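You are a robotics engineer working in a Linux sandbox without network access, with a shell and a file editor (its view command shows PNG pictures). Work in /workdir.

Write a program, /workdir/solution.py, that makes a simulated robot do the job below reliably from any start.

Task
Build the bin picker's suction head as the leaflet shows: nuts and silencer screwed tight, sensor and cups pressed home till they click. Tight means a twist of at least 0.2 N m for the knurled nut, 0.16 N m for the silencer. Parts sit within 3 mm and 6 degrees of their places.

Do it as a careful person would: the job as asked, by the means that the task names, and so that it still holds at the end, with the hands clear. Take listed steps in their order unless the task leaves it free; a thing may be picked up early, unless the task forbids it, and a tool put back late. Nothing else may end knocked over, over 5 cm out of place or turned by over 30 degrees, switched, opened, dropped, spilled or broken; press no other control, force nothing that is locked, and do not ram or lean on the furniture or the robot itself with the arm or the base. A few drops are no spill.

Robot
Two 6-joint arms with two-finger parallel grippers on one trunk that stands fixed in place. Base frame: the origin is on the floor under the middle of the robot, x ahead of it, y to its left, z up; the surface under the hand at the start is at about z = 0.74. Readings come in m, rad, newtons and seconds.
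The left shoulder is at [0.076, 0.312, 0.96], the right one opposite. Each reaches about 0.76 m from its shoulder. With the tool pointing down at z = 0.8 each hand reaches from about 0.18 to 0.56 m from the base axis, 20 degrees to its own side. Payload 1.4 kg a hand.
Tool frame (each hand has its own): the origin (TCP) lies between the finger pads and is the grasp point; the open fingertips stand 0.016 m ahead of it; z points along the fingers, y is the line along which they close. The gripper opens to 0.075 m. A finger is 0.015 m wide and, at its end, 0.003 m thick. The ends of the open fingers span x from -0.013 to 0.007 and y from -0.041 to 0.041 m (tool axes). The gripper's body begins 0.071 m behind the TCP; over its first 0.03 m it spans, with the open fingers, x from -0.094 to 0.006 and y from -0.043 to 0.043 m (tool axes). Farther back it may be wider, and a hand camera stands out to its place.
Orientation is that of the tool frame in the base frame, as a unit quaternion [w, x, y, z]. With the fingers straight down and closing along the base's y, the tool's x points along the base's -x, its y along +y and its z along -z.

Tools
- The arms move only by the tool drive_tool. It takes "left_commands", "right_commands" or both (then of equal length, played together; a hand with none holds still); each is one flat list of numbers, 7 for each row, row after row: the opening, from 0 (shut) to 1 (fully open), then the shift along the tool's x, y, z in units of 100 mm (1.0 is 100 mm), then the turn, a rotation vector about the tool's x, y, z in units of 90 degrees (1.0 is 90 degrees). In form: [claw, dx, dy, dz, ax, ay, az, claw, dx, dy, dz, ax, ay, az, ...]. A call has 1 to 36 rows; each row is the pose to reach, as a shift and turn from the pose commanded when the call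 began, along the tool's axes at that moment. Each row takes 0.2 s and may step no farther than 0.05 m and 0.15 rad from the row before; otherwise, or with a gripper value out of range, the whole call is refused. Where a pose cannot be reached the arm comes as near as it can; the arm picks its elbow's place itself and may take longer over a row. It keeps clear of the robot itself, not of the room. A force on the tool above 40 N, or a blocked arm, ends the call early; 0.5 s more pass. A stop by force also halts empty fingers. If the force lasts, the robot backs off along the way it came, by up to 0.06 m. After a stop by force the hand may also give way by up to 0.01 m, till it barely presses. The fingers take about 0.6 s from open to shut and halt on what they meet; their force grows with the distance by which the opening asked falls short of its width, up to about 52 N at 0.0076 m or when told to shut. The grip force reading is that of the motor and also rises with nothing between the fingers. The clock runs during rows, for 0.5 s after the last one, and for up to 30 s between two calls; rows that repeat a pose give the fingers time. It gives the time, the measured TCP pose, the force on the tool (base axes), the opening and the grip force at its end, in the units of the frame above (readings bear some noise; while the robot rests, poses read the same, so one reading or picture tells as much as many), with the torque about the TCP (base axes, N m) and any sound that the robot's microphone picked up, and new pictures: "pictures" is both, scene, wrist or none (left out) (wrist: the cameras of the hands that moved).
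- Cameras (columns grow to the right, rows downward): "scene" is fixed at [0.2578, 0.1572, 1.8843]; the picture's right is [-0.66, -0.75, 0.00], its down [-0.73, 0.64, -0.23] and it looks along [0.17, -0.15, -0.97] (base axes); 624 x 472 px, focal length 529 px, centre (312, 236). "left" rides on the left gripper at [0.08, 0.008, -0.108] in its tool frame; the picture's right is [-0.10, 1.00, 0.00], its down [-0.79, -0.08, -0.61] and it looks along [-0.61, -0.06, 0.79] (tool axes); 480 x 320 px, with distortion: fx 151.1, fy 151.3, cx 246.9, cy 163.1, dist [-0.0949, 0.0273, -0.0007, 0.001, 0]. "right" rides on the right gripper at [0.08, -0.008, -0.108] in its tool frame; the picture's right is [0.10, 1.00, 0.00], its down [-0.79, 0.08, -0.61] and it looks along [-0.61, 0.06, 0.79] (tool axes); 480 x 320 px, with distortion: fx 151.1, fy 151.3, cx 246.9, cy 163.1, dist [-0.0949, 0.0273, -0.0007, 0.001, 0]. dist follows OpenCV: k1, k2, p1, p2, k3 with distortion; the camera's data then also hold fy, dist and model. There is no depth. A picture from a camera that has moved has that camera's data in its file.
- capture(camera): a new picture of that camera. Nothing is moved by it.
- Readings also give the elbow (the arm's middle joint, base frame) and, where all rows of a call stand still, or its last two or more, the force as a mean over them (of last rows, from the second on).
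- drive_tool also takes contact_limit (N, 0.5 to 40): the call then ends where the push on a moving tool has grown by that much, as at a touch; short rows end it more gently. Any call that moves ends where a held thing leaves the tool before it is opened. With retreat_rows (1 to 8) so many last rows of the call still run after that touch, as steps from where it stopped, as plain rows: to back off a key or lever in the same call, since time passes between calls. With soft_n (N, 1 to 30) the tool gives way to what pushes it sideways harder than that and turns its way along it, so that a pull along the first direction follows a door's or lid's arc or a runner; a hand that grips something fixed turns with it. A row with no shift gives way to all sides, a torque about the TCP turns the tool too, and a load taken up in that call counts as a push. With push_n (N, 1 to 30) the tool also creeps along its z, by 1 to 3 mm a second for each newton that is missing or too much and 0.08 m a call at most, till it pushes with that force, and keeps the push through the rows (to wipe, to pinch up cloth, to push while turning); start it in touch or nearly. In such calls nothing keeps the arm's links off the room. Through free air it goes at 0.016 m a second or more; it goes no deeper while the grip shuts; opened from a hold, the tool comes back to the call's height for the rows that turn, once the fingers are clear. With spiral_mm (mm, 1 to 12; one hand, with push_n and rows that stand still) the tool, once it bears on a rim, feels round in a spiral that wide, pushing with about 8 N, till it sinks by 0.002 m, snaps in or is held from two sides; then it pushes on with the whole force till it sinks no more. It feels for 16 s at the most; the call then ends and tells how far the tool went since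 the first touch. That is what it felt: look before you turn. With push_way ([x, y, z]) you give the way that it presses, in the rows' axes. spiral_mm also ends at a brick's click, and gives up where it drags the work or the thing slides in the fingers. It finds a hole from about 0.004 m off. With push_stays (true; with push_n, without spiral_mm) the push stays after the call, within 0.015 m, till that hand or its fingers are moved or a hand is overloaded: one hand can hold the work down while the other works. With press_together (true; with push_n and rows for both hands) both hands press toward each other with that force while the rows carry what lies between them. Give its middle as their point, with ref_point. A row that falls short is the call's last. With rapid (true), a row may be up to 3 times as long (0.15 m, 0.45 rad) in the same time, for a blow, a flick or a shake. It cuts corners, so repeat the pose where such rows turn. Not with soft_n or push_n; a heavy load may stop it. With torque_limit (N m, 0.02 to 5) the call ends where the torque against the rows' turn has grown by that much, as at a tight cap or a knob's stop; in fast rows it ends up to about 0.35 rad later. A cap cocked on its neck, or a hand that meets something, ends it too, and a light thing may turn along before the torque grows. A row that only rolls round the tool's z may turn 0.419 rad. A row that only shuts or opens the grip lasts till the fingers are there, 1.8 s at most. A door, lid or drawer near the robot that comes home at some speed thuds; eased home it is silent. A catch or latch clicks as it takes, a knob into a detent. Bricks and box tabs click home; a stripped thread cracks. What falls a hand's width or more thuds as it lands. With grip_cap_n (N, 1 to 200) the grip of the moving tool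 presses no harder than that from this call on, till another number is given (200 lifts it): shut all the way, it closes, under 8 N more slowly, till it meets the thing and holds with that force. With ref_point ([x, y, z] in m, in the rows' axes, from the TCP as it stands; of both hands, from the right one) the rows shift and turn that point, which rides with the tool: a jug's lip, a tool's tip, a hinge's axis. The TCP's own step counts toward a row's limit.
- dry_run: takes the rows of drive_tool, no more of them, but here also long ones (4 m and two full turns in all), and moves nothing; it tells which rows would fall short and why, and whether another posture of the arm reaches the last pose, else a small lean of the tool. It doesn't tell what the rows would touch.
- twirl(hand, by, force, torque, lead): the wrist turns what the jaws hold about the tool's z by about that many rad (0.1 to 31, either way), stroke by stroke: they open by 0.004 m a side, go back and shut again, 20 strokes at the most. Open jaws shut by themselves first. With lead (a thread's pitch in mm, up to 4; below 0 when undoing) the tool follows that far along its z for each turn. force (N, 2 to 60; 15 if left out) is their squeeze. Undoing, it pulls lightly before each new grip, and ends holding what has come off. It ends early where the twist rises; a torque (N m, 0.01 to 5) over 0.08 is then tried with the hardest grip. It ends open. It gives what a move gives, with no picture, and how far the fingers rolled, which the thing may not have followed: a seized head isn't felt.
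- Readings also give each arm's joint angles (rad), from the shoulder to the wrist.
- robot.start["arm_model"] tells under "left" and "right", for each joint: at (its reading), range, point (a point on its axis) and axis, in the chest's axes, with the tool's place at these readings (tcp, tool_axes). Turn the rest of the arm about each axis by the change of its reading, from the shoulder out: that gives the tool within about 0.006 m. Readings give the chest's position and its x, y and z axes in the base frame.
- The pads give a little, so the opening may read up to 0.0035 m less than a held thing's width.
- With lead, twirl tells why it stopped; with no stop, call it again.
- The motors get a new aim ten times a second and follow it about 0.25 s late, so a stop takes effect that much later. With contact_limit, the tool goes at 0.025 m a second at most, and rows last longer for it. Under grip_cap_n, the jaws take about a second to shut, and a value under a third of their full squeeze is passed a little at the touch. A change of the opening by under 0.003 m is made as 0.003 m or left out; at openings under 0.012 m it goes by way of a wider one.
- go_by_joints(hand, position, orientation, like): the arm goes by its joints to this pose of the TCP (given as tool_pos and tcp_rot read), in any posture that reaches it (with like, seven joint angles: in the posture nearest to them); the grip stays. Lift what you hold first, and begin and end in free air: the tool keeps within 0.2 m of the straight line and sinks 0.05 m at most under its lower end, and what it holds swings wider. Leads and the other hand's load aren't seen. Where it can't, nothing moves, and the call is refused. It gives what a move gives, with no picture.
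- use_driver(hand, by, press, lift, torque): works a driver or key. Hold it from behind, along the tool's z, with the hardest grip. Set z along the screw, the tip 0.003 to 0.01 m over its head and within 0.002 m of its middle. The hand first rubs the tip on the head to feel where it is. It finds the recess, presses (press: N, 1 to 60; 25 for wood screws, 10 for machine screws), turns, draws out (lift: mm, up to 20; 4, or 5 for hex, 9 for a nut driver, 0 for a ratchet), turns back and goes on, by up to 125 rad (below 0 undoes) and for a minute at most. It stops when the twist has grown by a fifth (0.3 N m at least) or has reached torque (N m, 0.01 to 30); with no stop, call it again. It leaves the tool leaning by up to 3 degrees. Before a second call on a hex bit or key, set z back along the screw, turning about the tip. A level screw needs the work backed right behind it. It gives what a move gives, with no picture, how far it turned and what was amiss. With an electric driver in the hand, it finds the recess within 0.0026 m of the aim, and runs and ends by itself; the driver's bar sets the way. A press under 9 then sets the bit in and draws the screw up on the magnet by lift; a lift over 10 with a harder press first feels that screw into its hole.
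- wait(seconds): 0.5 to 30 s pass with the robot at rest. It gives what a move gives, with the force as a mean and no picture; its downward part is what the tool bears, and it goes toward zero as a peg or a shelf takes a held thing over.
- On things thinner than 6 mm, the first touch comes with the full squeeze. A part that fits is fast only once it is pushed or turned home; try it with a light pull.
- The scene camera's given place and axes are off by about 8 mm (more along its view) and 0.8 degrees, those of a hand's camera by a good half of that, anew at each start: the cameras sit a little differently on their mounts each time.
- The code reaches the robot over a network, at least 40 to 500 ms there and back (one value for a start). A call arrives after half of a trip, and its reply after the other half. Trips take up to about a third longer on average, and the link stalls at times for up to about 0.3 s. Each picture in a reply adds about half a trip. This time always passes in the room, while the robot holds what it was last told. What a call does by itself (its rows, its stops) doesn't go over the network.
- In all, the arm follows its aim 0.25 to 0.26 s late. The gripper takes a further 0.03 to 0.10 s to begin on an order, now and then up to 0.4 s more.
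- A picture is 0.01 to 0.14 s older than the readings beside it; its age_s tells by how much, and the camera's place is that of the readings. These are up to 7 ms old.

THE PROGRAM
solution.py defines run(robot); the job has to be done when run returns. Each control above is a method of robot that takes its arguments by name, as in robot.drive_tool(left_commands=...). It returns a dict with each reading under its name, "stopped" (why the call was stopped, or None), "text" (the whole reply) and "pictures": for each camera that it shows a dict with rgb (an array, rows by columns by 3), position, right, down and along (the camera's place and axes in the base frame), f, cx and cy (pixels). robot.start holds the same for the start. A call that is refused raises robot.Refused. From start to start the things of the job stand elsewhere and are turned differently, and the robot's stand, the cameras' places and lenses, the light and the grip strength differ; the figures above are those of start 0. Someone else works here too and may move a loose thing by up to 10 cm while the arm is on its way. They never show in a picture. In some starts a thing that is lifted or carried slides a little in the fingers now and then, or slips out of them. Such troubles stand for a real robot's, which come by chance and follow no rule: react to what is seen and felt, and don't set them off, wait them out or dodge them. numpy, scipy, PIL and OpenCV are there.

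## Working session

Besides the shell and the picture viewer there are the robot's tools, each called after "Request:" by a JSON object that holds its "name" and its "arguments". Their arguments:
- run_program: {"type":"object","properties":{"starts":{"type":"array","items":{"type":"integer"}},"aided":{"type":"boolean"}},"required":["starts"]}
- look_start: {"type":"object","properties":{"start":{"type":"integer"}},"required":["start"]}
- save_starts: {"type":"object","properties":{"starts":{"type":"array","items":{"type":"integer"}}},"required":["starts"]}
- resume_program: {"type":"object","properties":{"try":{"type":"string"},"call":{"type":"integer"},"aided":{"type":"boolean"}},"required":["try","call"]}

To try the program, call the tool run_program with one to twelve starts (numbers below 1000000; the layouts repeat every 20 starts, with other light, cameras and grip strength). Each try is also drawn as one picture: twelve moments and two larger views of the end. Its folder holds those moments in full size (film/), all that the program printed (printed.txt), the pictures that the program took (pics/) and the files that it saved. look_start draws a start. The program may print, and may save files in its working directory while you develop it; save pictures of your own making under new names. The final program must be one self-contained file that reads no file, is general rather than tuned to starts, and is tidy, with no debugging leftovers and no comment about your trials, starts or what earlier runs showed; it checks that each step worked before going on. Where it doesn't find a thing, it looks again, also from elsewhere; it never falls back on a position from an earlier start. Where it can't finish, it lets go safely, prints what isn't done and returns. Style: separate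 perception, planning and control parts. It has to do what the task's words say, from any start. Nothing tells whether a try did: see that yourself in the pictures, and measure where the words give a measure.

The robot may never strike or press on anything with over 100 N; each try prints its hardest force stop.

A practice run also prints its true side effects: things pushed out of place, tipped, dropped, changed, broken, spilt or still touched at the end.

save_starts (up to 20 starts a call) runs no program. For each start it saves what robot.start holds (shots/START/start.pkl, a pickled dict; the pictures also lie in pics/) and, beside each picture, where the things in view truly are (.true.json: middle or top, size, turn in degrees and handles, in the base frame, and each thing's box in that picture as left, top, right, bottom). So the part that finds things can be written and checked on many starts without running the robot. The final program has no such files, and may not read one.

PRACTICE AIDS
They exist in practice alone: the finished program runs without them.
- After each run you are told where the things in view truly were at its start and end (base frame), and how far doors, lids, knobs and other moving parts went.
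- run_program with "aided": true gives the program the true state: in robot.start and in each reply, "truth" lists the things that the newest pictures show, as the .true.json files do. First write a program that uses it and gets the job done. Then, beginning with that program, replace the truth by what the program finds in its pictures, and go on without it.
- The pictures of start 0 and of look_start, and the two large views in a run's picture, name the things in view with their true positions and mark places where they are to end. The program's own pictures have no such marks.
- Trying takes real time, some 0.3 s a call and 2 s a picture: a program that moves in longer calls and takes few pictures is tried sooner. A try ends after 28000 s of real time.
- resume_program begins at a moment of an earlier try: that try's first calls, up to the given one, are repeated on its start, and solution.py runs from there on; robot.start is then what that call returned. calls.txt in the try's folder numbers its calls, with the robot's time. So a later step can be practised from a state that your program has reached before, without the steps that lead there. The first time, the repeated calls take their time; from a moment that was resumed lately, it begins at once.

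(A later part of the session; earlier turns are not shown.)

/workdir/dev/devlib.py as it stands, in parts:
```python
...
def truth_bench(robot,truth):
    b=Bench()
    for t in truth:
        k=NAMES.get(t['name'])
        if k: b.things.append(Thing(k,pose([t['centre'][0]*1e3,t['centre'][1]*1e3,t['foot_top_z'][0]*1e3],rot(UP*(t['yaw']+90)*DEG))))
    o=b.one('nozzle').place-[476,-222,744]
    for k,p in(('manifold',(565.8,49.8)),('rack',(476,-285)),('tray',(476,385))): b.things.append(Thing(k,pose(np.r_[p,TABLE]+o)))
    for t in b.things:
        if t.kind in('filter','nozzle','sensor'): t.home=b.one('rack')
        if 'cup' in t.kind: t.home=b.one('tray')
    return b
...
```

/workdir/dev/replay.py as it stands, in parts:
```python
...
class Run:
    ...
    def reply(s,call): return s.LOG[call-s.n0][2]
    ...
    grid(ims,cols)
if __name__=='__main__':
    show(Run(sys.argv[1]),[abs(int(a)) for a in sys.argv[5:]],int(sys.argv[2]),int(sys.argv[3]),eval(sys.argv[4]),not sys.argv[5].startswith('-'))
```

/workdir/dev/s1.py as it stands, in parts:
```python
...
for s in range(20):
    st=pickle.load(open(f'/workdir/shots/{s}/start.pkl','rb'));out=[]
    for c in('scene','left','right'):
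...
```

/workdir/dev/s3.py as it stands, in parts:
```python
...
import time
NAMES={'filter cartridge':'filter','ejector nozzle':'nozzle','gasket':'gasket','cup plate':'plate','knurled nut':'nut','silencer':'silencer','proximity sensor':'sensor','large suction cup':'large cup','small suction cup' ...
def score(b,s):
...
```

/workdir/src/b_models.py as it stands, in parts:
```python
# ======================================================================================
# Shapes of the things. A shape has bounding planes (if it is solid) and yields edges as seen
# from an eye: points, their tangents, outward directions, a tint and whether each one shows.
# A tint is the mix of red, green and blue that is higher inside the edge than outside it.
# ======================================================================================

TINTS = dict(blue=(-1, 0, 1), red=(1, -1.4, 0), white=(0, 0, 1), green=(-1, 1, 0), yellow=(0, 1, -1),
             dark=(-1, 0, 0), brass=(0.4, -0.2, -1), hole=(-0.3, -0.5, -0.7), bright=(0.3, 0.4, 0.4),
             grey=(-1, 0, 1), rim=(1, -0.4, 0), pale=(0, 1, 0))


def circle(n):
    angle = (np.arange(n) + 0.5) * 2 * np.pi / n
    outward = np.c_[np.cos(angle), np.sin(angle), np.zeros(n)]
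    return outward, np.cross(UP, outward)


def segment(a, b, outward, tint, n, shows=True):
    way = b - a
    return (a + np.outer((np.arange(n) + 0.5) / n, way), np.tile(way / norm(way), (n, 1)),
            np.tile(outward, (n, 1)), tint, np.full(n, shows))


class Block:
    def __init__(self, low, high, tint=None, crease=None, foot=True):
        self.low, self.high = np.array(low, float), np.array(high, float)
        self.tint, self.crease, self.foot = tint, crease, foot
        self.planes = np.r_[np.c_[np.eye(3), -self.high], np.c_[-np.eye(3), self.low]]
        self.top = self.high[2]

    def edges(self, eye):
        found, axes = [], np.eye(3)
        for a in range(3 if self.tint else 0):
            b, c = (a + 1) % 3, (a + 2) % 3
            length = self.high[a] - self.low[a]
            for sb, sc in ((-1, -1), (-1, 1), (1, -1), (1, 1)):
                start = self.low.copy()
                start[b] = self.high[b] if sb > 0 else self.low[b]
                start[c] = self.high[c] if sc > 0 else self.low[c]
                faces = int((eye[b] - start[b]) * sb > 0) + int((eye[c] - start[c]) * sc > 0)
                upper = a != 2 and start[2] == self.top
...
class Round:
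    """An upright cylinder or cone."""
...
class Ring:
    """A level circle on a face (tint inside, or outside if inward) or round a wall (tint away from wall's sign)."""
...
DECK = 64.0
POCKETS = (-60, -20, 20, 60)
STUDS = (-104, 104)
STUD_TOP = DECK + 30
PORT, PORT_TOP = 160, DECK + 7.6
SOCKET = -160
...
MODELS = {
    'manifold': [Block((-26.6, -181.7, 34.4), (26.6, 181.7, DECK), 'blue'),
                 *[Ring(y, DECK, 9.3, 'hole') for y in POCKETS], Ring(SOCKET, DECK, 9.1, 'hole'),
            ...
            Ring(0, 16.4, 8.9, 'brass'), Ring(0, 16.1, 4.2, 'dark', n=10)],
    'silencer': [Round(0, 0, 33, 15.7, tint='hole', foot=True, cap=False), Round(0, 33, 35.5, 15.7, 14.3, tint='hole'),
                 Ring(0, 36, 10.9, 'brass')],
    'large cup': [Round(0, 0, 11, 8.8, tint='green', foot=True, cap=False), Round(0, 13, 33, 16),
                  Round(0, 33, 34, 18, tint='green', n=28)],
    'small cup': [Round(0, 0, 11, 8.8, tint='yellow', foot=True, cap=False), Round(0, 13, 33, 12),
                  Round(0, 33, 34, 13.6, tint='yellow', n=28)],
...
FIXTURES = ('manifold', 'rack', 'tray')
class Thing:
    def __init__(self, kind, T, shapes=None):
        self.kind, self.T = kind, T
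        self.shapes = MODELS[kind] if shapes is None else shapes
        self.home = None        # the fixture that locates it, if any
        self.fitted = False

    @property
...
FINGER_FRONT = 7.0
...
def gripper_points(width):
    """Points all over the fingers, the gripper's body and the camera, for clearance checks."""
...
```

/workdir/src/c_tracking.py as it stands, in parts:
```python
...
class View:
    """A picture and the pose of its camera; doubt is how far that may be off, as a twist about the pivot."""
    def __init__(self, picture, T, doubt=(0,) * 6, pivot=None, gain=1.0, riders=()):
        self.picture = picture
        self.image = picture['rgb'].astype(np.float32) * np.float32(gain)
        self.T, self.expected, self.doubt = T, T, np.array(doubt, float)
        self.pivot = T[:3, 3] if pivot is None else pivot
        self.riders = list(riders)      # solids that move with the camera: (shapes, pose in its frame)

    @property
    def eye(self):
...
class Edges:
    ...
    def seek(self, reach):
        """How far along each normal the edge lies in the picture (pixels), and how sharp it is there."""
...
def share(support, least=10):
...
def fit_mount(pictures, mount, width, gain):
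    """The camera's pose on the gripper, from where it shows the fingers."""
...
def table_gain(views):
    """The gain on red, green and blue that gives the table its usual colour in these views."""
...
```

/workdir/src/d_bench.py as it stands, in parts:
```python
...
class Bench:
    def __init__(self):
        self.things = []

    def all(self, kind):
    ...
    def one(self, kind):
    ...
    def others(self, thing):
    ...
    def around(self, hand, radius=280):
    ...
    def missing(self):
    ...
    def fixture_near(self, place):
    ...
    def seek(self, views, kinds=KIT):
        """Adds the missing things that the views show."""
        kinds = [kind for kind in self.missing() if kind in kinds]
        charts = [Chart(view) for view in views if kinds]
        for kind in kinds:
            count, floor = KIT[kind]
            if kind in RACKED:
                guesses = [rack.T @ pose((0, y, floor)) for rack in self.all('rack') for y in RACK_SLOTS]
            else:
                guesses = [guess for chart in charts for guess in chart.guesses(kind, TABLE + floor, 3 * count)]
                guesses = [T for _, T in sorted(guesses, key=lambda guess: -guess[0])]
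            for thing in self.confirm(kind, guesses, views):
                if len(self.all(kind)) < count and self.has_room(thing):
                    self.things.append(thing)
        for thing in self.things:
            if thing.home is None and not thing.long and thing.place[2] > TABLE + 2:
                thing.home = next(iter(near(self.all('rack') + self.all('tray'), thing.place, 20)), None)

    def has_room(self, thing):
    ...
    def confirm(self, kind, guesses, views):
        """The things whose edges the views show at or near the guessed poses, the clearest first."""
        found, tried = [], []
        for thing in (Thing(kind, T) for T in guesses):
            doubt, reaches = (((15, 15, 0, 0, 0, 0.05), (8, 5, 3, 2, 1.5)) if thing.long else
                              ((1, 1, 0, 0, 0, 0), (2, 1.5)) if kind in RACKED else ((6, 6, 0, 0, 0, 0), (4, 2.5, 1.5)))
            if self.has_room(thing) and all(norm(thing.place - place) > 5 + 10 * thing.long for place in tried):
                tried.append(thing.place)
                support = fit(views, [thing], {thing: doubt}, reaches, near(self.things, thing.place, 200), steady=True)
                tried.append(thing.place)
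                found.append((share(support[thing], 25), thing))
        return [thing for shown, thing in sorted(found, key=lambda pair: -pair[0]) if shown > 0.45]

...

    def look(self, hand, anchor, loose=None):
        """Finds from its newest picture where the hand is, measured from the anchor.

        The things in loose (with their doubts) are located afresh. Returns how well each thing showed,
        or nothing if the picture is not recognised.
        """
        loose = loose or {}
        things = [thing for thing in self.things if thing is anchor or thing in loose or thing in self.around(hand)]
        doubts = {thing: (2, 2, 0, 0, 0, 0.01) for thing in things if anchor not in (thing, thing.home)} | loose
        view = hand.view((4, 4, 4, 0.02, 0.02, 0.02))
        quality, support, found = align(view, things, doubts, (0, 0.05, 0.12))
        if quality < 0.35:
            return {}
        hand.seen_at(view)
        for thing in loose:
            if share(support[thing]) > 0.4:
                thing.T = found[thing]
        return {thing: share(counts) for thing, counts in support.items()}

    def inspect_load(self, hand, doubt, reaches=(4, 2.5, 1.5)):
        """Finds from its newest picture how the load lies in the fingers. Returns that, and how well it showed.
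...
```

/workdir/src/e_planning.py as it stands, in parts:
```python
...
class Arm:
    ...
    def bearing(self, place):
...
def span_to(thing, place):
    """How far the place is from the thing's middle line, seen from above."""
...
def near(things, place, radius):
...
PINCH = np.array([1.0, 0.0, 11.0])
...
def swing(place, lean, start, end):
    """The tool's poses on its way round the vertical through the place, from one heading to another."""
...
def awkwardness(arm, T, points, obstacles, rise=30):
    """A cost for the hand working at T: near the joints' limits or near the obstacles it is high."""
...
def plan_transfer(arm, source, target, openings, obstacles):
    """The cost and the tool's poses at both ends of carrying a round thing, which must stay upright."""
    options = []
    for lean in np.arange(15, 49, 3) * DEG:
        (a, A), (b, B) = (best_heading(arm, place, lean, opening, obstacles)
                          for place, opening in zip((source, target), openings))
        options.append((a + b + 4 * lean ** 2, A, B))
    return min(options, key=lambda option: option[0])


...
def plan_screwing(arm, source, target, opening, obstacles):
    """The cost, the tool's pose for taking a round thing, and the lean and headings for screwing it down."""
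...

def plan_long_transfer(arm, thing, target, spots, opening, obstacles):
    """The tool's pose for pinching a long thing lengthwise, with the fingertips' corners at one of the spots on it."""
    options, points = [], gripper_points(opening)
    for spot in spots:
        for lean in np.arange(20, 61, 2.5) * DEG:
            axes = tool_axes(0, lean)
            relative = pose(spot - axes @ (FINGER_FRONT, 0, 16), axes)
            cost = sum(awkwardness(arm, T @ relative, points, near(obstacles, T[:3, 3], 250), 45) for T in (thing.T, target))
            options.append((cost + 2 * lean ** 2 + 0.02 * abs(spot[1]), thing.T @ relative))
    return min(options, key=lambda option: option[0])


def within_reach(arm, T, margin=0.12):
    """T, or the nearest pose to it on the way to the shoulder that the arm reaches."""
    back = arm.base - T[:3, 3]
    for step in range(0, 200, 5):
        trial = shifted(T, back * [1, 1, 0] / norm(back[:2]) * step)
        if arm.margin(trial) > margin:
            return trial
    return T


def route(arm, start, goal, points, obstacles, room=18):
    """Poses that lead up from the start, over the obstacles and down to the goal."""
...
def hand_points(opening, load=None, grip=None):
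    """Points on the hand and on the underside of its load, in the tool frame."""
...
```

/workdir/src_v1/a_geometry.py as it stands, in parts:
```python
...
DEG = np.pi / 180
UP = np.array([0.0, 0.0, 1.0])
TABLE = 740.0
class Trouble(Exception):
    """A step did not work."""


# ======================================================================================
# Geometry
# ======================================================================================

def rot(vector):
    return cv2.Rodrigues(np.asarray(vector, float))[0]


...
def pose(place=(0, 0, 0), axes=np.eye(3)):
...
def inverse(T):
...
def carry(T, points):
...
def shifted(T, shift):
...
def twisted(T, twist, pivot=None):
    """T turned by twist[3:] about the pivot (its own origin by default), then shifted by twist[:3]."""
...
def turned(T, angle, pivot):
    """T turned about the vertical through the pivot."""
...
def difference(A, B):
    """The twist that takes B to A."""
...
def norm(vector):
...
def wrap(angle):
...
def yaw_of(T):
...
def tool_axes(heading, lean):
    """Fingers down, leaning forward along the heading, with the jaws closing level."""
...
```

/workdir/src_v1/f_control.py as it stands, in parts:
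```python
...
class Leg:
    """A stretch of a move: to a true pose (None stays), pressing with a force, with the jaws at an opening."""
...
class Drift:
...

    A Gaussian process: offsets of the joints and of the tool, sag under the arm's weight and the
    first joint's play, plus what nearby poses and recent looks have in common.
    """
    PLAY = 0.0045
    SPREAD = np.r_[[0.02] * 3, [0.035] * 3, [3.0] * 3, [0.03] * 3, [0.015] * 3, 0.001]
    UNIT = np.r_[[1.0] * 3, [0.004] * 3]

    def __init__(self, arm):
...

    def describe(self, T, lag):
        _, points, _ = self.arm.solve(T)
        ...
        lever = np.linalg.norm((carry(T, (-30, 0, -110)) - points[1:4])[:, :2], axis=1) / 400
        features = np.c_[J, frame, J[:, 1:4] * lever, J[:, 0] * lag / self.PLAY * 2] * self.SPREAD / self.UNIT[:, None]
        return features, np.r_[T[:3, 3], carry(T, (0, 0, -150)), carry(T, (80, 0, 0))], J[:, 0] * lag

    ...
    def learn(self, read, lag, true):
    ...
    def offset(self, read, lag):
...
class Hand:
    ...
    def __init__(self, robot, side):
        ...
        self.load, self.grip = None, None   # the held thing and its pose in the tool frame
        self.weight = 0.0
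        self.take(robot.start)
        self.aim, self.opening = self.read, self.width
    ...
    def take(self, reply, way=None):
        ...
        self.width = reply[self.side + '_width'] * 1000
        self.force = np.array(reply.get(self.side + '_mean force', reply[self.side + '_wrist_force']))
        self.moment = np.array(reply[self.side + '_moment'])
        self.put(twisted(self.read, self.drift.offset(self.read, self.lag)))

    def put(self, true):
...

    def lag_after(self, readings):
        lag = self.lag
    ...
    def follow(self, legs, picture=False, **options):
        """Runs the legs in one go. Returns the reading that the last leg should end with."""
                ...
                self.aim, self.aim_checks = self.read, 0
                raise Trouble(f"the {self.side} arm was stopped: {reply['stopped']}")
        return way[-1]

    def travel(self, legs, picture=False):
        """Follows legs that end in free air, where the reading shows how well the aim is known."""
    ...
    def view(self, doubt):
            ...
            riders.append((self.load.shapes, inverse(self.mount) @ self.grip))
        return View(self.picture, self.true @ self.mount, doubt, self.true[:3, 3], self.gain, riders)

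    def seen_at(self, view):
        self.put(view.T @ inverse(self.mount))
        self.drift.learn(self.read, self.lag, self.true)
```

View /workdir/v/c.png

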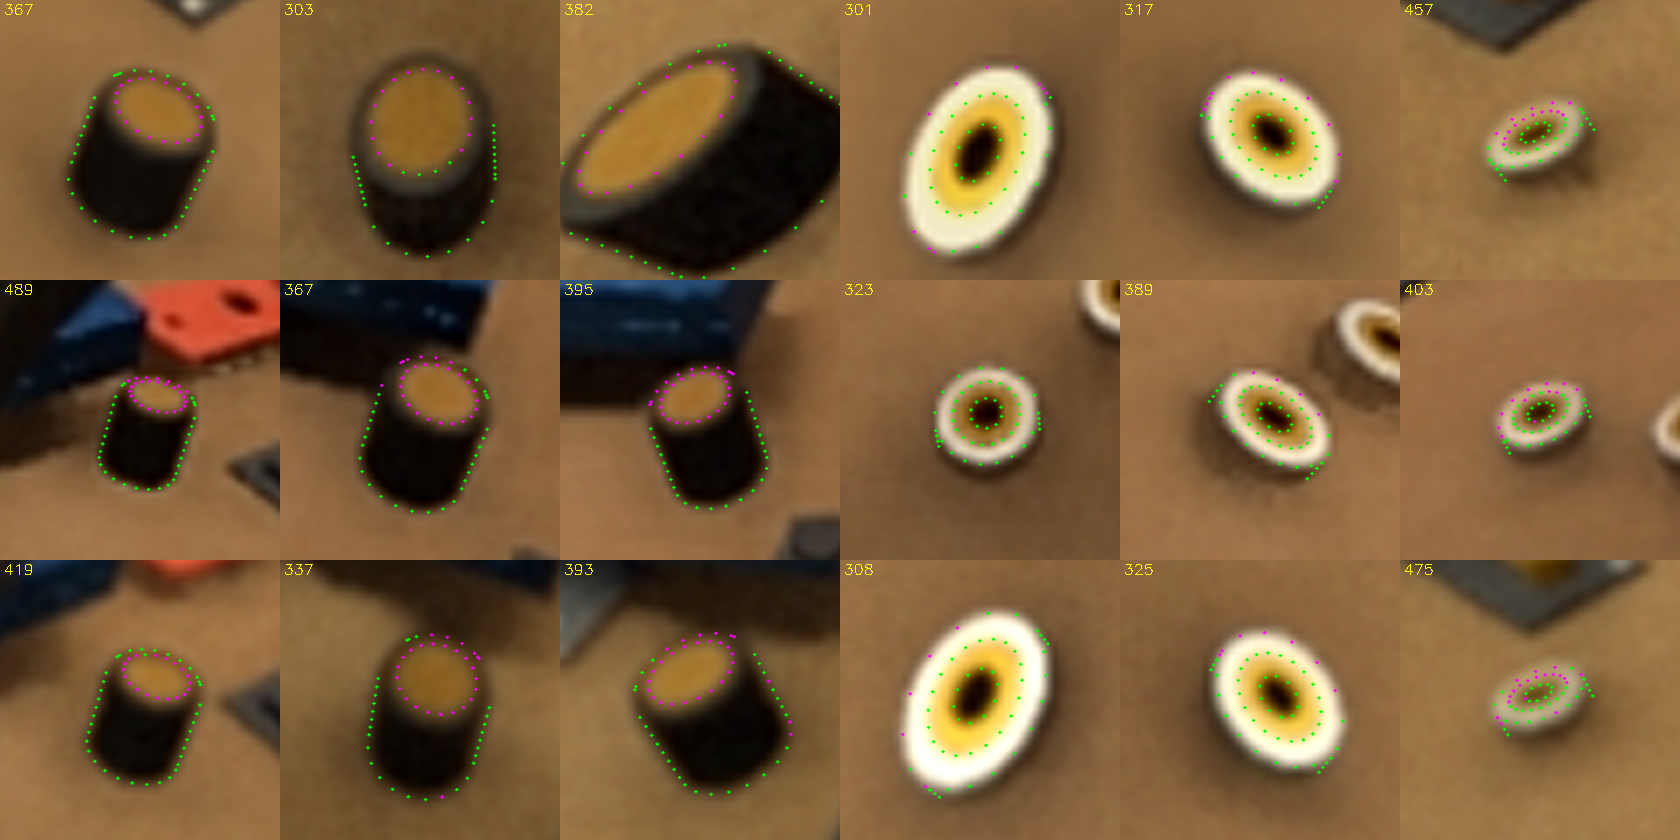

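```bash
cd /workdir && python3 - <<'E'
p='src/b_models.py';s=open(p).read()
s=s.replace("Round(0, 0, 33, 15.7, tint='hole', foot=True, cap=False)","Round(0, 0, 33, 15.7, tint='hole', foot=True)").replace("Ring(0, 36, 10.9, 'brass')","Ring(0, 36, 10.9, 'rim')")
s=s.replace("""        self.home = None        # the fixture that locates it, if any
        self.fitted = False
""","""        self.fitted = False     # it sits on the manifold
""")
open(p,'w').write(s)

p='src/d_bench.py';s=open(p).read()
s=s.replace("""        for thing in self.things:
            if thing.home is None and not thing.long and thing.place[2] > TABLE + 2:
                thing.home = next(iter(near(self.all('rack') + self.all('tray'), thing.place, 20)), None)
""","")
s=s.replace("share(support[thing], 25)","share(support[thing], 35)").replace("if shown > 0.45]","if shown > 0.48]")
s=s.replace('''    def look(self, hand, anchor, loose=None):
        """Finds from its newest picture where the hand is, measured from the anchor.
''','''    def look(self, hand, loose=None):
        """Finds from its newest picture where the hand is, measured from the nearest fixture.
''')
s=s.replace("""        things = [thing for thing in self.things if thing is anchor or thing in loose or thing in self.around(hand)]
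        doubts = {thing: (2, 2, 0, 0, 0, 0.01) for thing in things if anchor not in (thing, thing.home)} | loose
""","""        anchor = self.fixture_near(next((thing.place for thing in loose), hand.true[:3, 3]))
        things = [thing for thing in self.things if thing is anchor or thing in loose or thing in self.around(hand)]
        doubts = {thing: (2, 2, 0, 0, 0, 0.01 * thing.long) for thing in things
                  if thing is not anchor and not (thing.fitted and anchor.kind == 'manifold')} | loose
""")
s=s.replace("""        hand.seen_at(view)
        for thing in loose""","""        hand.seen_at(view)
        self.last_view = view
        for thing in loose""")
s=s.replace("""    def __init__(self):
        self.things = []
""","""    def __init__(self):
        self.things, self.last_view = [], None
""")
open(p,'w').write(s)

p='src/f_control.py';s=open(p).read()
s=s.replace("SPREAD = np.r_[[0.02] * 3, [0.035] * 3, [3.0] * 3, [0.03] * 3, [0.015] * 3, 0.001]","SPREAD = np.r_[[0.02] * 3, [0.035] * 3, [3.0] * 3, [0.03] * 3, [0.015] * 3, 0.001, [4.0] * 3]")
s=s.replace("J[:, 0] * lag / self.PLAY * 2] * self.SPREAD / self.UNIT[:, None]","J[:, 0] * lag / self.PLAY * 2, np.eye(6, 3)]\n        features = features * self.SPREAD / self.UNIT[:, None]")
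s=s.replace("A Gaussian process: offsets of the joints and of the tool, sag under the arm's weight and the\n    first joint's play,","A Gaussian process: offsets of the joints, the tool and the bench, sag under the arm's weight and the\n    first joint's play,")
s=s.replace("""        self.weight = 0.0
        self.take""","""        self.weight, self.held_width, self.clicks = 0.0, 0.0, 0
        self.take""")
s=s.replace("""        self.moment = np.array(reply[self.side + '_moment'])
""","""        self.moment = np.array(reply[self.side + '_moment'])
        self.clicks += any(sound in str(reply.get('heard')) for sound in ('snap', 'click'))
""")
s=s.replace("""        self.force = np.array(reply.get(self.side + '_mean force', reply[self.side + '_wrist_force']))
""","""        self.force = np.array(reply.get(self.side + '_mean force', reply[self.side + '_wrist_force']))
""")
s=s.replace("""    def lag_after(""","""    def hold(self, thing, grip, weight):
        self.load, self.grip, self.weight, self.held_width = thing, grip, weight, self.width

    def let_go(self):
        self.load, self.weight = None, 0.0

    @property
    def emptied(self):
        return self.load is not None and self.width < self.held_width - 7

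    def lag_after(""")
s=s.replace("""                raise Trouble(f"the {self.side} arm was stopped: {reply['stopped']}")
""","""                raise Trouble(f"the {self.side} arm was stopped: {reply['stopped']}")
            if self.emptied:
                raise Trouble(f'the {self.load.kind} has left the {self.side} hand')
""")
s=s.replace("""        return View(self.picture, self.true @ self.mount, doubt, self.true[:3, 3], self.gain, riders)

    def seen_at(self, view):
        self.put(view.T @ inverse(self.mount))
        self.drift.learn(self.read, self.lag, self.true)
""","""        view = View(self.picture, self.true @ self.mount, doubt, self.true[:3, 3], self.gain, riders)
        view.reading = self.read, self.lag
        return view

    def seen_at(self, view):
        \"\"\"Learns from one of its views whose pose has been fitted.\"\"\"
        true = view.T @ inverse(self.mount)
        self.drift.learn(*view.reading, true)
        self.put(true if view.picture is self.picture else twisted(self.read, self.drift.offset(self.read, self.lag)))
""")
open(p,'w').write(s)
p='src/c_tracking.py';s=open(p).read()
s=s.replace("""        self.riders = list(riders)      # solids that move with the camera: (shapes, pose in its frame)
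""","""        self.riders = list(riders)      # solids that move with the camera: (shapes, pose in its frame)
        self.reading = None             # what the arm read as the picture was taken
""")
open(p,'w').write(s)

open('src/g_job.py','w').write('''# ======================================================================================
# The job
# ======================================================================================

class Part:
    """How a kind of thing is held and fitted.

    The jaws pinch it at a height over its foot, where it has a width, with a squeeze. Its foot meets the
    hole or pin at the height mouth on the manifold, is led in by depth and ends at the height seat.
    """

    def __init__(self, pinch, width, squeeze, weight, mouth, depth, seat, finish, twist=0.0):
        self.pinch, self.width, self.squeeze, self.weight = pinch, width, squeeze, weight
        self.mouth, self.depth, self.seat, self.finish, self.twist = mouth, depth, seat, finish, twist


PARTS = {
    'nozzle': Part(36, 13, 25, 0.3, PORT_TOP, 6, DECK - 16, 'drop'),
    'filter': Part(24, 18, 25, 0.0, DECK, 5, DECK - 16, 'drop'),
    'gasket': Part(0.3, 19, 200, 0.5, STUD_TOP, 19, DECK, 'drop'),
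    'plate': Part(22.5, 49, 200, 2.5, STUD_TOP, 26, DECK + 4, 'drop'),
    'nut': Part(13, 28, 25, 0.2, STUD_TOP, 2.5, DECK + 20, 'screw', 0.2),
    'silencer': Part(31, 32, 25, 0.2, PORT_TOP, 1.5, DECK, 'screw', 0.16),
    'sensor': Part(40, 18, 200, 0.3, DECK, 5, DECK - 16, 'press'),
    'small cup': Part(32, 27, 25, 0.0, DECK + 34, 2.5, DECK + 24, 'press'),
    'large cup': Part(32, 36, 25, 0.0, DECK + 34, 2.5, DECK + 24, 'press'),
}
LEAFLET = [('nozzle', PORT), *[('filter', y) for y in POCKETS[::-1]], ('gasket', 0), ('plate', 0),
           *[('nut', y) for y in STUDS[::-1]], ('silencer', PORT), ('sensor', SOCKET),
           ('small cup', -20), ('small cup', 20), ('large cup', -60), ('large cup', 60)]
# Where a thing is tried in turn, along the hand's heading and across it, from where its hole should be.
PECKS = ((0, 0), (0, 0), (1.3, 0), (-1.3, 0), (2.6, 0), (-2.6, 0), (0.6, 1.1), (-0.6, -1.1), (-0.6, 1.1), (0.6, -1.1),
         (3.9, 0), (-3.9, 0), (2, 1.1), (-2, -1.1), (-2, 1.1), (2, -1.1))
# Places to look from with the left hand (the right one mirrors them): x, y, heading and lean in degrees.
STATIONS = ((435, 100, -20, 18), (450, 320, 0, 18))
MORE_STATIONS = ((560, 340, -70, 20), (545, 160, -25, 30), (340, 140, -20, 0), (400, 440, 20, 15))


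class Way:
    """A plan for one hand to move a thing: its cost, the grasp, and the lean and headings at the far end."""

    def __init__(self, hand, cost, grasp, lean=None, headings=None):
        self.hand, self.cost, self.grasp, self.lean, self.headings = hand, cost, grasp, lean, headings

    @property
    def heading(self):
        return None if self.headings is None else np.mean(self.headings)


class Job:
    EASY = 9.0      # the cost up to which a plan is taken without weighing others

    def __init__(self, robot):
        self.robot = robot
        self.hands = [Hand(robot, 'left'), Hand(robot, 'right')]
        self.bench = Bench()
        self.to_do = list(LEAFLET)

    def on_manifold(self, y, z):
        return self.bench.one('manifold').T @ pose((0, y, z))

    def other_hand(self, hand):
        return self.hands[hand is self.hands[0]]

    # ---- moving ----------------------------------------------------------------------

    def station(self, hand, x, y, heading, lean):
        side = np.sign(hand.arm.base[1])
        return within_reach(hand.arm, pose((x, side * y, TABLE + 210), tool_axes(side * heading * DEG, lean * DEG)))

    def park(self, hand):
        goal = self.station(hand, 340, 420, 10, 15)
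        if norm(hand.true[:3, 3] - goal[:3, 3]) > 50:
            self.move(hand, goal, picture=False)

    def move(self, hand, goal, opening=None, picture=True):
        """Up, over the things and down to the goal."""
        points = hand_points(opening or hand.width, hand.load, hand.grip)
        start = shifted(hand.true, UP * 16) if hand.true[2, 3] < TABLE + 150 else hand.true
        way = route(hand.arm, start, goal, points, self.bench.others(hand.load))
        legs = [Leg(start, step=8)] + [Leg(T, opening=opening) for T in way[:-1]] + [Leg(goal, opening=opening, step=20, rest=1)]
        hand.travel(legs, picture)

    def go(self, hand, goal, opening=None):
        self.park(self.other_hand(hand))
        self.move(hand, goal, opening)

    def settle(self, hand, goal, look, within, tries):
        """Moves to the goal (a function, as looks refine it) till the camera shows the hand there."""
        for _ in range(tries):
            hand.follow([Leg(goal(), step=6, rest=1)], picture=True)
            look()
            off = difference(hand.true, goal())
            if norm(off[:2]) < within[0] and abs(off[2]) < within[1] and norm(off[3:]) < 1.2 * DEG:
                return

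    # ---- looking ---------------------------------------------------------------------

    def survey(self):
        """Calibrates both hand cameras and maps the bench."""
        views, pictures = {}, {}
        for hand in self.hands:
            self.move(hand, self.station(hand, 340, 420, 10, 15), Hand.FULL)
            hand.gain = table_gain([hand.view((0,) * 6)])
            pictures[hand] = [hand.picture]
            hand.mount = fit_mount(pictures[hand], hand.mount, hand.width, hand.gain)
        for stations in (STATIONS, MORE_STATIONS):
            for hand in self.hands:
                for station in stations:
                    self.go(hand, self.station(hand, *station))
                    views[hand.view((8, 8, 8, 0.05, 0.05, 0.05))] = hand
                    pictures[hand].append(hand.picture)
                hand.mount = fit_mount(pictures[hand], hand.mount, hand.width, hand.gain)
            placed = self.bench.survey(list(views))
            if all(self.bench.all(kind) for kind in FIXTURES):
                break
        else:
            raise Trouble('the manifold, the rack and the tray are not all to be seen')
        for view in placed:
            views[view].seen_at(view)
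        self.search()

    def search(self, place=None):
        """Looks from one station after another, first over the place, till nothing is missing."""
        stations = [(hand, self.station(hand, *station)) for station in (*MORE_STATIONS[:1], *STATIONS, *MORE_STATIONS[1:])
                    for hand in self.hands]
        if place is not None:
            hand = min(self.hands, key=lambda hand: norm(hand.arm.base - place))
            heading = hand.arm.bearing(place)
            over = pose(np.r_[place[:2], TABLE + 170] - rot(UP * heading)[:, 0] * 40, tool_axes(heading, 20 * DEG))
            stations = [(hand, within_reach(hand.arm, over))] + sorted(stations, key=lambda pair: norm(pair[1][:3, 3] - place))
        views = []
        for hand, T in stations:
            if not self.bench.missing():
                return
            self.go(hand, T, Hand.FULL)
            if self.bench.look(hand):
                views = views[-2:] + [self.bench.last_view]
                self.bench.seek(views)
        if self.bench.missing():
            raise Trouble(f"the {' and the '.join(self.bench.missing())} cannot be found")

    def lose(self, thing, why):
        self.bench.things.remove(thing)
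        raise Lost(f'the {thing.kind} {why}', thing.place)

    def sight(self, hand, thing, doubt):
        """Locates a standing thing afresh. Returns how well it showed."""
        floor = thing.place[2]
        shown = self.bench.look(hand, {thing: (doubt, doubt, 0.4, 0, 0, 0.006 * doubt * thing.long)}).get(thing, 0)
        thing.T = shifted(thing.T, UP * (floor - thing.place[2]))
        return shown

    def look_with_load(self, hand):
        self.bench.look(hand)
        if hand.load.long:
            grip, shown = self.bench.inspect_load(hand, (2, 0.3, 2, 0.02, 0.04, 0.02))
        else:
            grip, shown = self.bench.inspect_load(hand, (0.2, 0.2, 1.5, 0, 0.005, 0))
        if shown < 0.6:
            slid, shown_slid = self.bench.inspect_load(hand, (3, 0.5, 6, 0.02, 0.15, 0.02), (12, 8, 5, 3, 2, 1.5))
            if shown_slid > shown + 0.2:
                grip, shown = slid, shown_slid
        if shown > 0.4:
            hand.grip = grip
            hand.put(hand.true)
        return shown

    # ---- choosing a way --------------------------------------------------------------

    def plan_way(self, hand, thing, foot, screwed=False):
        part, obstacles = PARTS[thing.kind], self.bench.others(thing)
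        if thing.long:
            obstacles = [other for other in obstacles if other.kind != 'filter']
            return Way(hand, *plan_long_transfer(hand.arm, thing, foot, UP * part.pinch, part.width + 16, obstacles))
        source, target = thing.place + UP * part.pinch, foot[:3, 3] + UP * part.pinch
        if screwed:
            return Way(hand, *plan_screwing(hand.arm, source, target, part.width + 13, obstacles))
        return Way(hand, *plan_transfer(hand.arm, source, target, (part.width + 13, part.width + 8), obstacles))

    def best_way(self, thing, foot, screwed=False):
        ways = []
        for hand in sorted(self.hands, key=lambda hand: norm(hand.arm.base - (foot[:3, 3] + thing.place) / 2)):
            if not ways or ways[0].cost > self.EASY:
                ways.append(self.plan_way(hand, thing, foot, screwed))
        return min(ways, key=lambda way: way.cost)

    def free_spot(self, thing):
        """A clear place on the table that both hands reach."""
        def cost(spot):
            crowding = sum(max(90 - span_to(other, spot), 0) for other in self.bench.others(thing))
            return norm(spot[:2] - (400, 0)) + 4 * crowding
        return pose(min((np.array([x, y, TABLE]) for x in range(340, 470, 15) for y in range(-150, 151, 15)), key=cost))

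    # ---- taking and leaving ----------------------------------------------------------

    def pick(self, way, thing):
        hand, part = way.hand, PARTS[thing.kind]
        relative, hover = inverse(thing.T) @ way.grasp, 8 * (thing.kind == 'gasket')
        self.go(hand, shifted(way.grasp, UP * 30), part.width + (16 if thing.long else 13))
        if self.sight(hand, thing, 4) < 0.3:
            self.lose(thing, 'is not where it was')
        self.settle(hand, lambda: shifted(thing.T @ relative, UP * hover), lambda: self.sight(hand, thing, 0.8), (1.7, 2), 3)
        if hover:
            hand.follow([Leg(thing.T @ relative, -UP * 2, step=3, rest=1)])
        hand.follow([Leg(opening=0, rest=3)], picture=True, grip_cap_n=part.squeeze)
        self.sight(hand, thing, 2 if thing.long else 0.5)
        if abs(hand.width - part.width + 1.2) > 3:
            raise Trouble(f'the jaws closed to {hand.width:.0f} mm on the {thing.kind}')
        grip = inverse(hand.true) @ thing.T
        pinch = carry(grip, (0, 0, part.pinch))
        hand.hold(thing, twisted(grip, np.r_[0, -pinch[1], 0, np.cross(grip[:3, 2], grip[:3, 2] * [1, 0, 1])], pinch), part.weight)
        thing.rest = thing.T

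    def holding_at(self, hand, foot, heading=None):
        """The tool's pose that puts the load's foot at a pose; a round load may be turned to the heading."""
        T = foot @ inverse(hand.grip)
        return T if heading is None else turned(T, wrap(heading - yaw_of(T)), foot[:3, 3])

    def release(self, hand, room):
        """Eases off, opens the jaws and lifts the hand clear."""
        hand.let_go()
        hand.follow([Leg(hand.true, step=15, rest=1), Leg(opening=hand.width + room, rest=2),
                     Leg(shifted(hand.true, UP * 28), step=10, rest=1)], picture=True)

    def set_down(self, hand, foot, heading):
        thing = hand.load
        self.go(hand, self.holding_at(hand, shifted(foot, UP * 15), heading))
        self.look_with_load(hand)
        hand.follow([Leg(self.holding_at(hand, shifted(foot, -UP * 2), heading), step=3, rest=1)])
        thing.T = foot
        self.release(hand, 16 if thing.long else 20)
        if self.sight(hand, thing, 4) < 0.3:
            self.lose(thing, 'does not stand where it was set down')

    def fetch(self, thing, foot, screwed):
        """Takes the thing with a hand that can bring it to the foot; the other hand may first move it nearer."""
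        way = self.best_way(thing, foot, screwed)
        if way.cost > self.EASY and not thing.long:
            spot = self.free_spot(thing)
            first, second = self.best_way(thing, spot), self.best_way(Thing(thing.kind, spot), foot, screwed)
            if max(first.cost, second.cost) < way.cost - 3:
                self.pick(first, thing)
                self.set_down(first.hand, spot, first.heading)
                way = self.best_way(thing, foot, screwed)
        if way.cost == np.inf:
            raise Trouble(f'the {thing.kind} is out of reach')
        self.pick(way, thing)
        return way

    # ---- fitting ---------------------------------------------------------------------

    def enter(self, hand, mouth, heading, depth):
        """Brings the load's foot depth below the mouth (a pose) of its hole or pin, pecking till it finds it."""
        def at(height):
            return self.holding_at(hand, shifted(mouth, UP * height + aside), heading)

        def sunk():
            self.look_with_load(hand)
            return mouth[2, 3] - hand.load.place[2]

        aside, push = np.zeros(3), -UP * (2 if hand.load.long else 2.5)
        self.go(hand, at(20))
        self.look_with_load(hand)
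        for along, across in PECKS:
            aside = rot(UP * yaw_of(hand.true)) @ (along, across, 0)
            self.settle(hand, lambda: at(6), lambda: self.look_with_load(hand), (1.3, 4), 2)
            hand.follow([Leg(at(-1), step=2.5), Leg(at(-2), push, step=4, rest=1)], picture=True)
            reached = sunk()
            if reached > min(1.2, depth / 2):
                for stage in (min(depth, 10), depth):
                    if reached < stage - 1:
                        hand.follow([Leg(at(-stage), push * (stage <= 10), step=4, rest=1)], picture=True)
                        reached = sunk()
                if reached > min(depth - 1, 9):
                    return
            hand.follow([Leg(shifted(hand.true, UP * 14), step=6)])
        raise Trouble(f'the {hand.load.kind} does not go in')

    def press_home(self, hand, seat, heading):
        clicks = hand.clicks
        for force in (3, 12, 17, 21, 24, 27):
            hand.follow([Leg(self.holding_at(hand, seat, heading), -UP * force, step=8, rest=2)])
            if hand.clicks > clicks:
                return
        raise Trouble(f'the {hand.load.kind} does not click home')

    def screw_down(self, way, seat):
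        """Turns the held thing, which stands on its thread, stroke by stroke till it is tight."""
        hand, thing, (first, last) = way.hand, way.hand.load, way.headings
        part, loose = PARTS[thing.kind], {thing: (0, 0, 3, 0, 0, 0)}
        grip = seat[:3, 3] + UP * (part.pinch + 1)

        def turn(start, end, force=None, place=grip):
            return [Leg(T, force, turn=0.149) for T in swing(place, way.lean, start, end)] + [Leg(rest=1)]

        def go_back(heading):
            return [Leg(hand.true), Leg(opening=part.width + 11, rest=1), *turn(yaw_of(hand.true), heading)]

        hand.follow(turn(way.heading, last, -UP * 2.5, np.r_[grip[:2], carry(hand.true, PINCH)[2]]), picture=True)
        self.bench.look(hand)
        hand.let_go()
        thing.T, thing.fitted = pose(np.r_[grip[:2], thing.place[2]]), True
        drags = []
        for stroke in range(45):
            hand.follow(go_back(first), picture=stroke % 4 == 0)
            if stroke % 4 == 0:
                self.bench.look(hand, loose)
            hand.follow([Leg(opening=0, rest=3), *turn(first, last, -UP * 2 * (stroke < 5))], grip_cap_n=35)
            thing.T = shifted(thing.T, -UP * min(1.25 * (first - last) / (2 * np.pi), thing.place[2] - seat[2, 3]))
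            drags.append(hand.moment[2])
            drag = max(np.median(drags), 0) if len(drags) > 2 else 0.05
            if hand.moment[2] < drag + 0.12:
                continue
            heading = way.heading + 20 * DEG
            hand.follow([*go_back(heading), Leg(opening=0, rest=3)], picture=True, grip_cap_n=200)
            self.bench.look(hand, loose)
            twists = []
            for step in range(10):
                hand.follow(turn(heading - step * 4 * DEG, heading - (step + 1) * 4 * DEG))
                twists.append(hand.moment[2] - drag)
                if twists[-1] > part.twist + 0.1:
                    return
            if np.median(twists[-4:]) > part.twist + 0.04:
                return
        raise Trouble(f'the {thing.kind} does not get tight')

    def check_seat(self, hand, thing, seat):
        """Makes sure from the picture that the thing which the hand has just left sits at its seat."""
        doubt = (0.6, 0.6, 3, 0.01, 0.01, 0.005) if thing.long else (0.4, 0.4, 3, 0, 0, 0)
        for rise in (0, 35):
            if rise:
                hand.follow([Leg(within_reach(hand.arm, shifted(hand.true, UP * rise)), step=20, rest=1)], picture=True)
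            thing.T = seat
            if self.bench.look(hand, {thing: doubt}).get(thing, 0) > 0.4 and thing.place[2] < seat[2, 3] + 2:
                thing.T, thing.fitted = pose(np.r_[thing.place[:2], seat[2, 3]], rot(UP * yaw_of(thing.T))), True
                return
        self.lose(thing, 'does not sit in its place')

    def fit_part(self, kind, y):
        part = PARTS[kind]
        seat, mouth = self.on_manifold(y, part.seat), self.on_manifold(y, part.mouth)
        places = sorted(place for other, place in self.to_do if other == kind)
        thing = sorted((thing for thing in self.bench.all(kind) if not thing.fitted), key=lambda thing: thing.place[1])[places.index(y)]
        way = self.fetch(thing, shifted(mouth, -UP * (part.depth + 1)) if part.finish == 'drop' else seat, part.finish == 'screw')
        self.enter(way.hand, mouth, way.heading, part.depth)
        if part.finish == 'press':
            self.press_home(way.hand, seat, way.heading)
        if part.finish == 'screw':
            self.screw_down(way, seat)
        self.release(way.hand, 14 if thing.long else 10)
        self.check_seat(way.hand, thing, seat)

    # ---- the whole -------------------------------------------------------------------

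    def recover(self, place=None):
        """Frees the hands and finds again what has gone astray."""
        for hand in self.hands:
            thing = hand.load
            if hand.emptied:
                place = thing.place
                self.bench.things.remove(thing)
                hand.let_go()
            elif thing:
                hand.follow([Leg(shifted(hand.true, UP * 25), step=6)])
                self.set_down(hand, thing.rest if thing.long else self.free_spot(thing), None if thing.long else yaw_of(hand.true))
            elif hand.opening == 0:
                self.release(hand, 12)
        self.search(place)

    def build(self):
        self.survey()
        setbacks = 0
        while self.to_do:
            try:
                self.fit_part(*self.to_do[0])
                self.to_do.pop(0)
                setbacks = 0
            except Trouble as trouble:
                print(f'Trying again, as {trouble}.')
                setbacks += 1
                if setbacks > 3:
                    raise
                self.recover(getattr(trouble, 'place', None))
        for hand in self.hands:
            self.park(hand)
''')
p='src/a_geometry.py';s=open(p).read()
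s=s.replace('''    """A step did not work."""
''','''    """A step did not work."""


class Lost(Trouble):
    """A thing is no longer at the place where it was believed to be."""

    def __init__(self, message, place):
        super().__init__(message)
        self.place = place
''')
open(p,'w').write(s)
p='src/b_models.py';s=open(p).read()
s=s.replace("""        self.fitted = False     # it sits""","""        self.rest = T           # where it was last taken from
        self.fitted = False     # it sits""")
open(p,'w').write(s)
p='src/e_planning.py';s=open(p).read()
s=s.replace('''    """The cost and the tool's poses at both ends of carrying a round thing, which must stay upright."""''','''    """The cost, the tool's pose for taking a round thing, and the lean and heading for leaving it upright."""''')
s=s.replace("options.append((a + b + 4 * lean ** 2, A, B))","options.append((a + b + 4 * lean ** 2, A, lean, [yaw_of(B)]))")
a=s.index("def plan_long_transfer");b=s.index("def within_reach")
s=s[:a]+'''def plan_long_transfer(arm, thing, target, spot, opening, obstacles):
    """The cost and the tool's pose for pinching a long thing lengthwise, with the fingertips' corners at a spot on it."""
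    options, points = [], gripper_points(opening)
    for lean in np.arange(20, 61, 2.5) * DEG:
        axes = tool_axes(0, lean)
        relative = pose(spot - axes @ (FINGER_FRONT, 0, 16), axes)
        cost = sum(awkwardness(arm, T @ relative, points, near(obstacles, T[:3, 3], 250), 45) for T in (thing.T, target))
        options.append((cost + 2 * lean ** 2, thing.T @ relative))
    return min(options, key=lambda option: option[0])


'''+s[b:]
open(p,'w').write(s)
E
python3 build.py && cat > dev/p1.py <<'E'
from replay import *
import time
NAMES={'filter cartridge':'filter','ejector nozzle':'nozzle','gasket':'gasket','cup plate':'plate','knurled nut':'nut','silencer':'silencer','proximity sensor':'sensor','large suction cup':'large cup','small suction cup':'small cup'}
def tjob(s):
    class Rb: start=pickle.load(open(f'/workdir/shots/{s}/start.pkl','rb'))
    job=Job(Rb);b=job.bench
    for t in pickle.load(open(f'/workdir/dev/truth{s}.pkl','rb')):
        k=NAMES.get(t['name'])
        if k: b.things.append(Thing(k,pose([t['centre'][0]*1e3,t['centre'][1]*1e3,t['foot_top_z'][0]*1e3],rot(UP*(t['yaw']+90)*DEG))))
    o=np.array([50,-50,0])*(s==16)
    for k,p in(('manifold',(565.8,49.8)),('rack',(476,-285)),('tray',(476,385))): b.things.append(Thing(k,pose(np.r_[p,TABLE]+o)))
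    return job
def desc(w): return f"{w.hand.side[0]} c={w.cost:.1f} ln={np.degrees(np.arccos(-w.grasp[2,2])):.0f} h={yaw_of(w.grasp)/DEG:.0f}>{'' if w.headings is None else np.degrees(w.headings).round().astype(int).tolist()}"
if __name__=='__main__':
  for s in map(int,sys.argv[1:]):
    job=tjob(s);b=job.bench;t0=time.time();o=[]
    while job.to_do:
        kind,y=job.to_do[0];part=PARTS[kind];seat,mouth=job.on_manifold(y,part.seat),job.on_manifold(y,part.mouth)
        places=sorted(p for k,p in job.to_do if k==kind);c=sorted((t for t in b.all(kind) if not t.fitted),key=lambda t:t.place[1])
        if len(c)==len(places):
          thing=c[places.index(y)]
          foot=shifted(mouth,-UP*(part.depth+1)) if part.finish=='drop' else seat;sc=part.finish=='screw'
          if s in(0,16) or sc:
            w=job.best_way(thing,foot,sc);x=f'{kind}{thing.place[:2].astype(int).tolist()} {desc(w)}'
            if w.cost>job.EASY and not thing.long:
                spot=job.free_spot(thing);x+=f' RELAY {spot[:2,3].astype(int).tolist()} {desc(job.best_way(thing,spot))} | {desc(job.best_way(Thing(kind,spot),foot,sc))}'
            o.append(x)
          thing.T,thing.fitted=seat,True
        job.to_do.pop(0)
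    print(s,f'{time.time()-t0:.0f}s',*o,sep='\n   ' if s in(0,16) else ' ;; ')
E
cd dev && python3 p1.py 0 16 1 2 3 4 5 6 7 8 9 10 11 12 13 14 15 17 18 19
```

```text
1442 lines []
0
   5s
   nozzle[476, -222] l c=2.9 ln=48 h=-51>[-10]
   filter[476, -180] r c=2.8 ln=45 h=16>[39]
   filter[476, -264] r c=2.1 ln=42 h=5>[36]
   filter[476, -306] r c=1.6 ln=36 h=-1>[33]
   filter[476, -390] r c=1.3 ln=30 h=-12>[30]
   gasket[581, -305] r c=1.3 ln=45 h=-0>
   plate[581, 405] l c=0.6 ln=32 h=-0>
   nut[425, 202] l c=3.4 ln=24 h=-15>[34, -66]
   nut[474, 149] l c=6.2 ln=48 h=-20>[5, -75]
   silencer[431, -20] l c=3.0 ln=21 h=-41>[40, -60]
   sensor[476, -348] r c=0.7 ln=24 h=-7>[21]
   small cup[476, 292] l c=1.3 ln=33 h=-1>[-28]
   small cup[476, 416] l c=1.3 ln=30 h=16>[-34]
   large cup[476, 354] l c=2.1 ln=36 h=7>[-52]
   large cup[476, 478] l c=1.3 ln=27 h=23>[-41]
16
   5s
   nozzle[526, -272] r c=inf ln=15 h=3>[-50] RELAY [400, 0] r c=0.3 ln=15 h=3>[41] | l c=1.1 ln=30 h=-41>[-14]
   filter[526, -230] r c=3.0 ln=48 h=9>[33]
   filter[526, -314] r c=2.5 ln=45 h=-2>[30]
   filter[526, -356] r c=1.9 ln=39 h=-7>[27]
   filter[526, -440] r c=1.6 ln=36 h=-17>[23]
   gasket[631, -355] r c=1.4 ln=48 h=-0>
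   plate[631, 355] l c=1.5 ln=48 h=-0>
   nut[477, 108] l c=5.4 ln=39 h=-25>[21, -59]
   nut[497, 57] r c=5.4 ln=39 h=39>[59, -21]
   silencer[570, -175] r c=inf ln=18 h=14>[0, -30] RELAY [400, 0] r c=0.4 ln=18 h=14>[41] | l c=4.6 ln=42 h=-41>[36, -64]
   sensor[526, -398] r c=1.1 ln=30 h=-12>[14]
   small cup[526, 242] l c=2.8 ln=45 h=-7>[-30]
   small cup[526, 366] l c=2.3 ln=42 h=8>[-37]
   large cup[526, 304] l c=6.7 ln=48 h=0>[-43]
   large cup[526, 428] l c=2.3 ln=39 h=15>[-43]
1 ;; 1s ;; nut[473, 224] l c=3.4 ln=24 h=-10>[34, -66] ;; nut[405, 77] l c=6.2 ln=48 h=-33>[5, -75] ;; silencer[372, -47] l c=3.0 ln=21 h=-48>[40, -60]
2 ;; 1s ;; nut[501, 127] l c=3.5 ln=27 h=-11>[34, -66] ;; nut[438, 41] r c=4.4 ln=36 h=42>[76, -24] ;; silencer[492, -56] l c=3.2 ln=24 h=-40>[40, -60]
3 ;; 1s ;; nut[429, 217] l c=3.4 ln=24 h=-13>[34, -66] ;; nut[497, 25] r c=4.7 ln=36 h=17>[76, -24] ;; silencer[499, -111] l c=3.8 ln=33 h=-43>[40, -60]
4 ;; 1s ;; nut[430, 186] l c=3.4 ln=24 h=-17>[34, -66] ;; nut[457, 80] l c=6.2 ln=48 h=-29>[5, -75] ;; silencer[503, -53] l c=3.6 ln=27 h=-19>[40, -60]
5 ;; 3s ;; nut[608, 207] l c=272.5 ln=18 h=0>[14, -46] RELAY [400, 0] l c=266.8 ln=18 h=0>[-41] | l c=3.4 ln=24 h=-41>[34, -66] ;; nut[416, 110] l c=6.2 ln=48 h=-28>[5, -75] ;; silencer[610, -136] l c=inf ln=18 h=-128>[40, -60] RELAY [400, 0] r c=3.2 ln=33 h=-33>[41] | l c=3.0 ln=21 h=-41>[40, -60]
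6 ;; 1s ;; nut[500, 148] l c=3.4 ln=24 h=-19>[34, -66] ;; nut[451, 41] r c=4.4 ln=36 h=41>[76, -24] ;; silencer[347, 9] l c=3.0 ln=21 h=-45>[40, -60]
7 ;; 1s ;; nut[526, 186] l c=4.6 ln=39 h=-4>[34, -66] ;; nut[461, 92] l c=6.2 ln=48 h=-27>[5, -75] ;; silencer[428, -113] l c=3.2 ln=21 h=-48>[40, -60]
8 ;; 1s ;; nut[477, 95] l c=3.4 ln=24 h=-26>[34, -66] ;; nut[395, 89] l c=6.2 ln=48 h=-32>[5, -75] ;; silencer[419, -17] l c=3.0 ln=21 h=-41>[40, -60]
9 ;; 1s ;; nut[510, 213] l c=3.4 ln=24 h=-11>[34, -66] ;; nut[493, 21] r c=4.5 ln=36 h=27>[76, -24] ;; silencer[383, -15] l c=3.0 ln=21 h=-44>[40, -60]
10 ;; 1s ;; nut[492, 157] l c=3.4 ln=24 h=-18>[34, -66] ;; nut[410, 49] r c=4.4 ln=36 h=45>[76, -24] ;; silencer[478, -27] l c=3.0 ln=21 h=-38>[40, -60]
11 ;; 1s ;; nut[383, 99] l c=3.4 ln=24 h=-32>[34, -66] ;; nut[444, 72] l c=6.2 ln=48 h=-31>[5, -75] ;; silencer[428, -5] l c=3.0 ln=21 h=-40>[40, -60]
12 ;; 1s ;; nut[496, 87] l c=3.6 ln=24 h=-6>[34, -66] ;; nut[448, 15] r c=4.4 ln=36 h=39>[76, -24] ;; silencer[372, -26] l c=3.0 ln=21 h=-46>[40, -60]
13 ;; 1s ;; nut[456, 222] l c=3.4 ln=24 h=-11>[34, -66] ;; nut[452, 97] l c=6.2 ln=48 h=-27>[5, -75] ;; silencer[486, -25] l c=3.0 ln=21 h=-37>[40, -60]
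14 ;; 1s ;; nut[482, 136] l c=3.4 ln=24 h=-21>[34, -66] ;; nut[464, 83] l c=6.2 ln=48 h=-28>[5, -75] ;; silencer[503, -116] l c=4.0 ln=33 h=-43>[40, -60]
15 ;; 1s ;; nut[447, 198] l c=3.4 ln=24 h=-15>[34, -66] ;; nut[501, 71] l c=6.6 ln=48 h=3>[5, -75] ;; silencer[409, 30] l c=3.0 ln=21 h=-38>[40, -60]
17 ;; 1s ;; nut[394, 109] l c=3.4 ln=24 h=-30>[34, -66] ;; nut[424, 41] r c=4.4 ln=36 h=43>[76, -24] ;; silencer[510, -121] l c=4.2 ln=36 h=-33>[40, -60]
18 ;; 1s ;; nut[428, 202] l c=3.4 ln=24 h=-15>[34, -66] ;; nut[483, 67] l c=6.2 ln=48 h=-29>[5, -75] ;; silencer[422, -85] l c=3.0 ln=21 h=-47>[40, -60]
19 ;; 1s ;; nut[387, 125] l c=3.4 ln=24 h=-28>[34, -66] ;; nut[460, 82] l c=6.2 ln=48 h=-29>[5, -75] ;; silencer[441, -91] l c=3.0 ln=21 h=-46>[40, -60]
```

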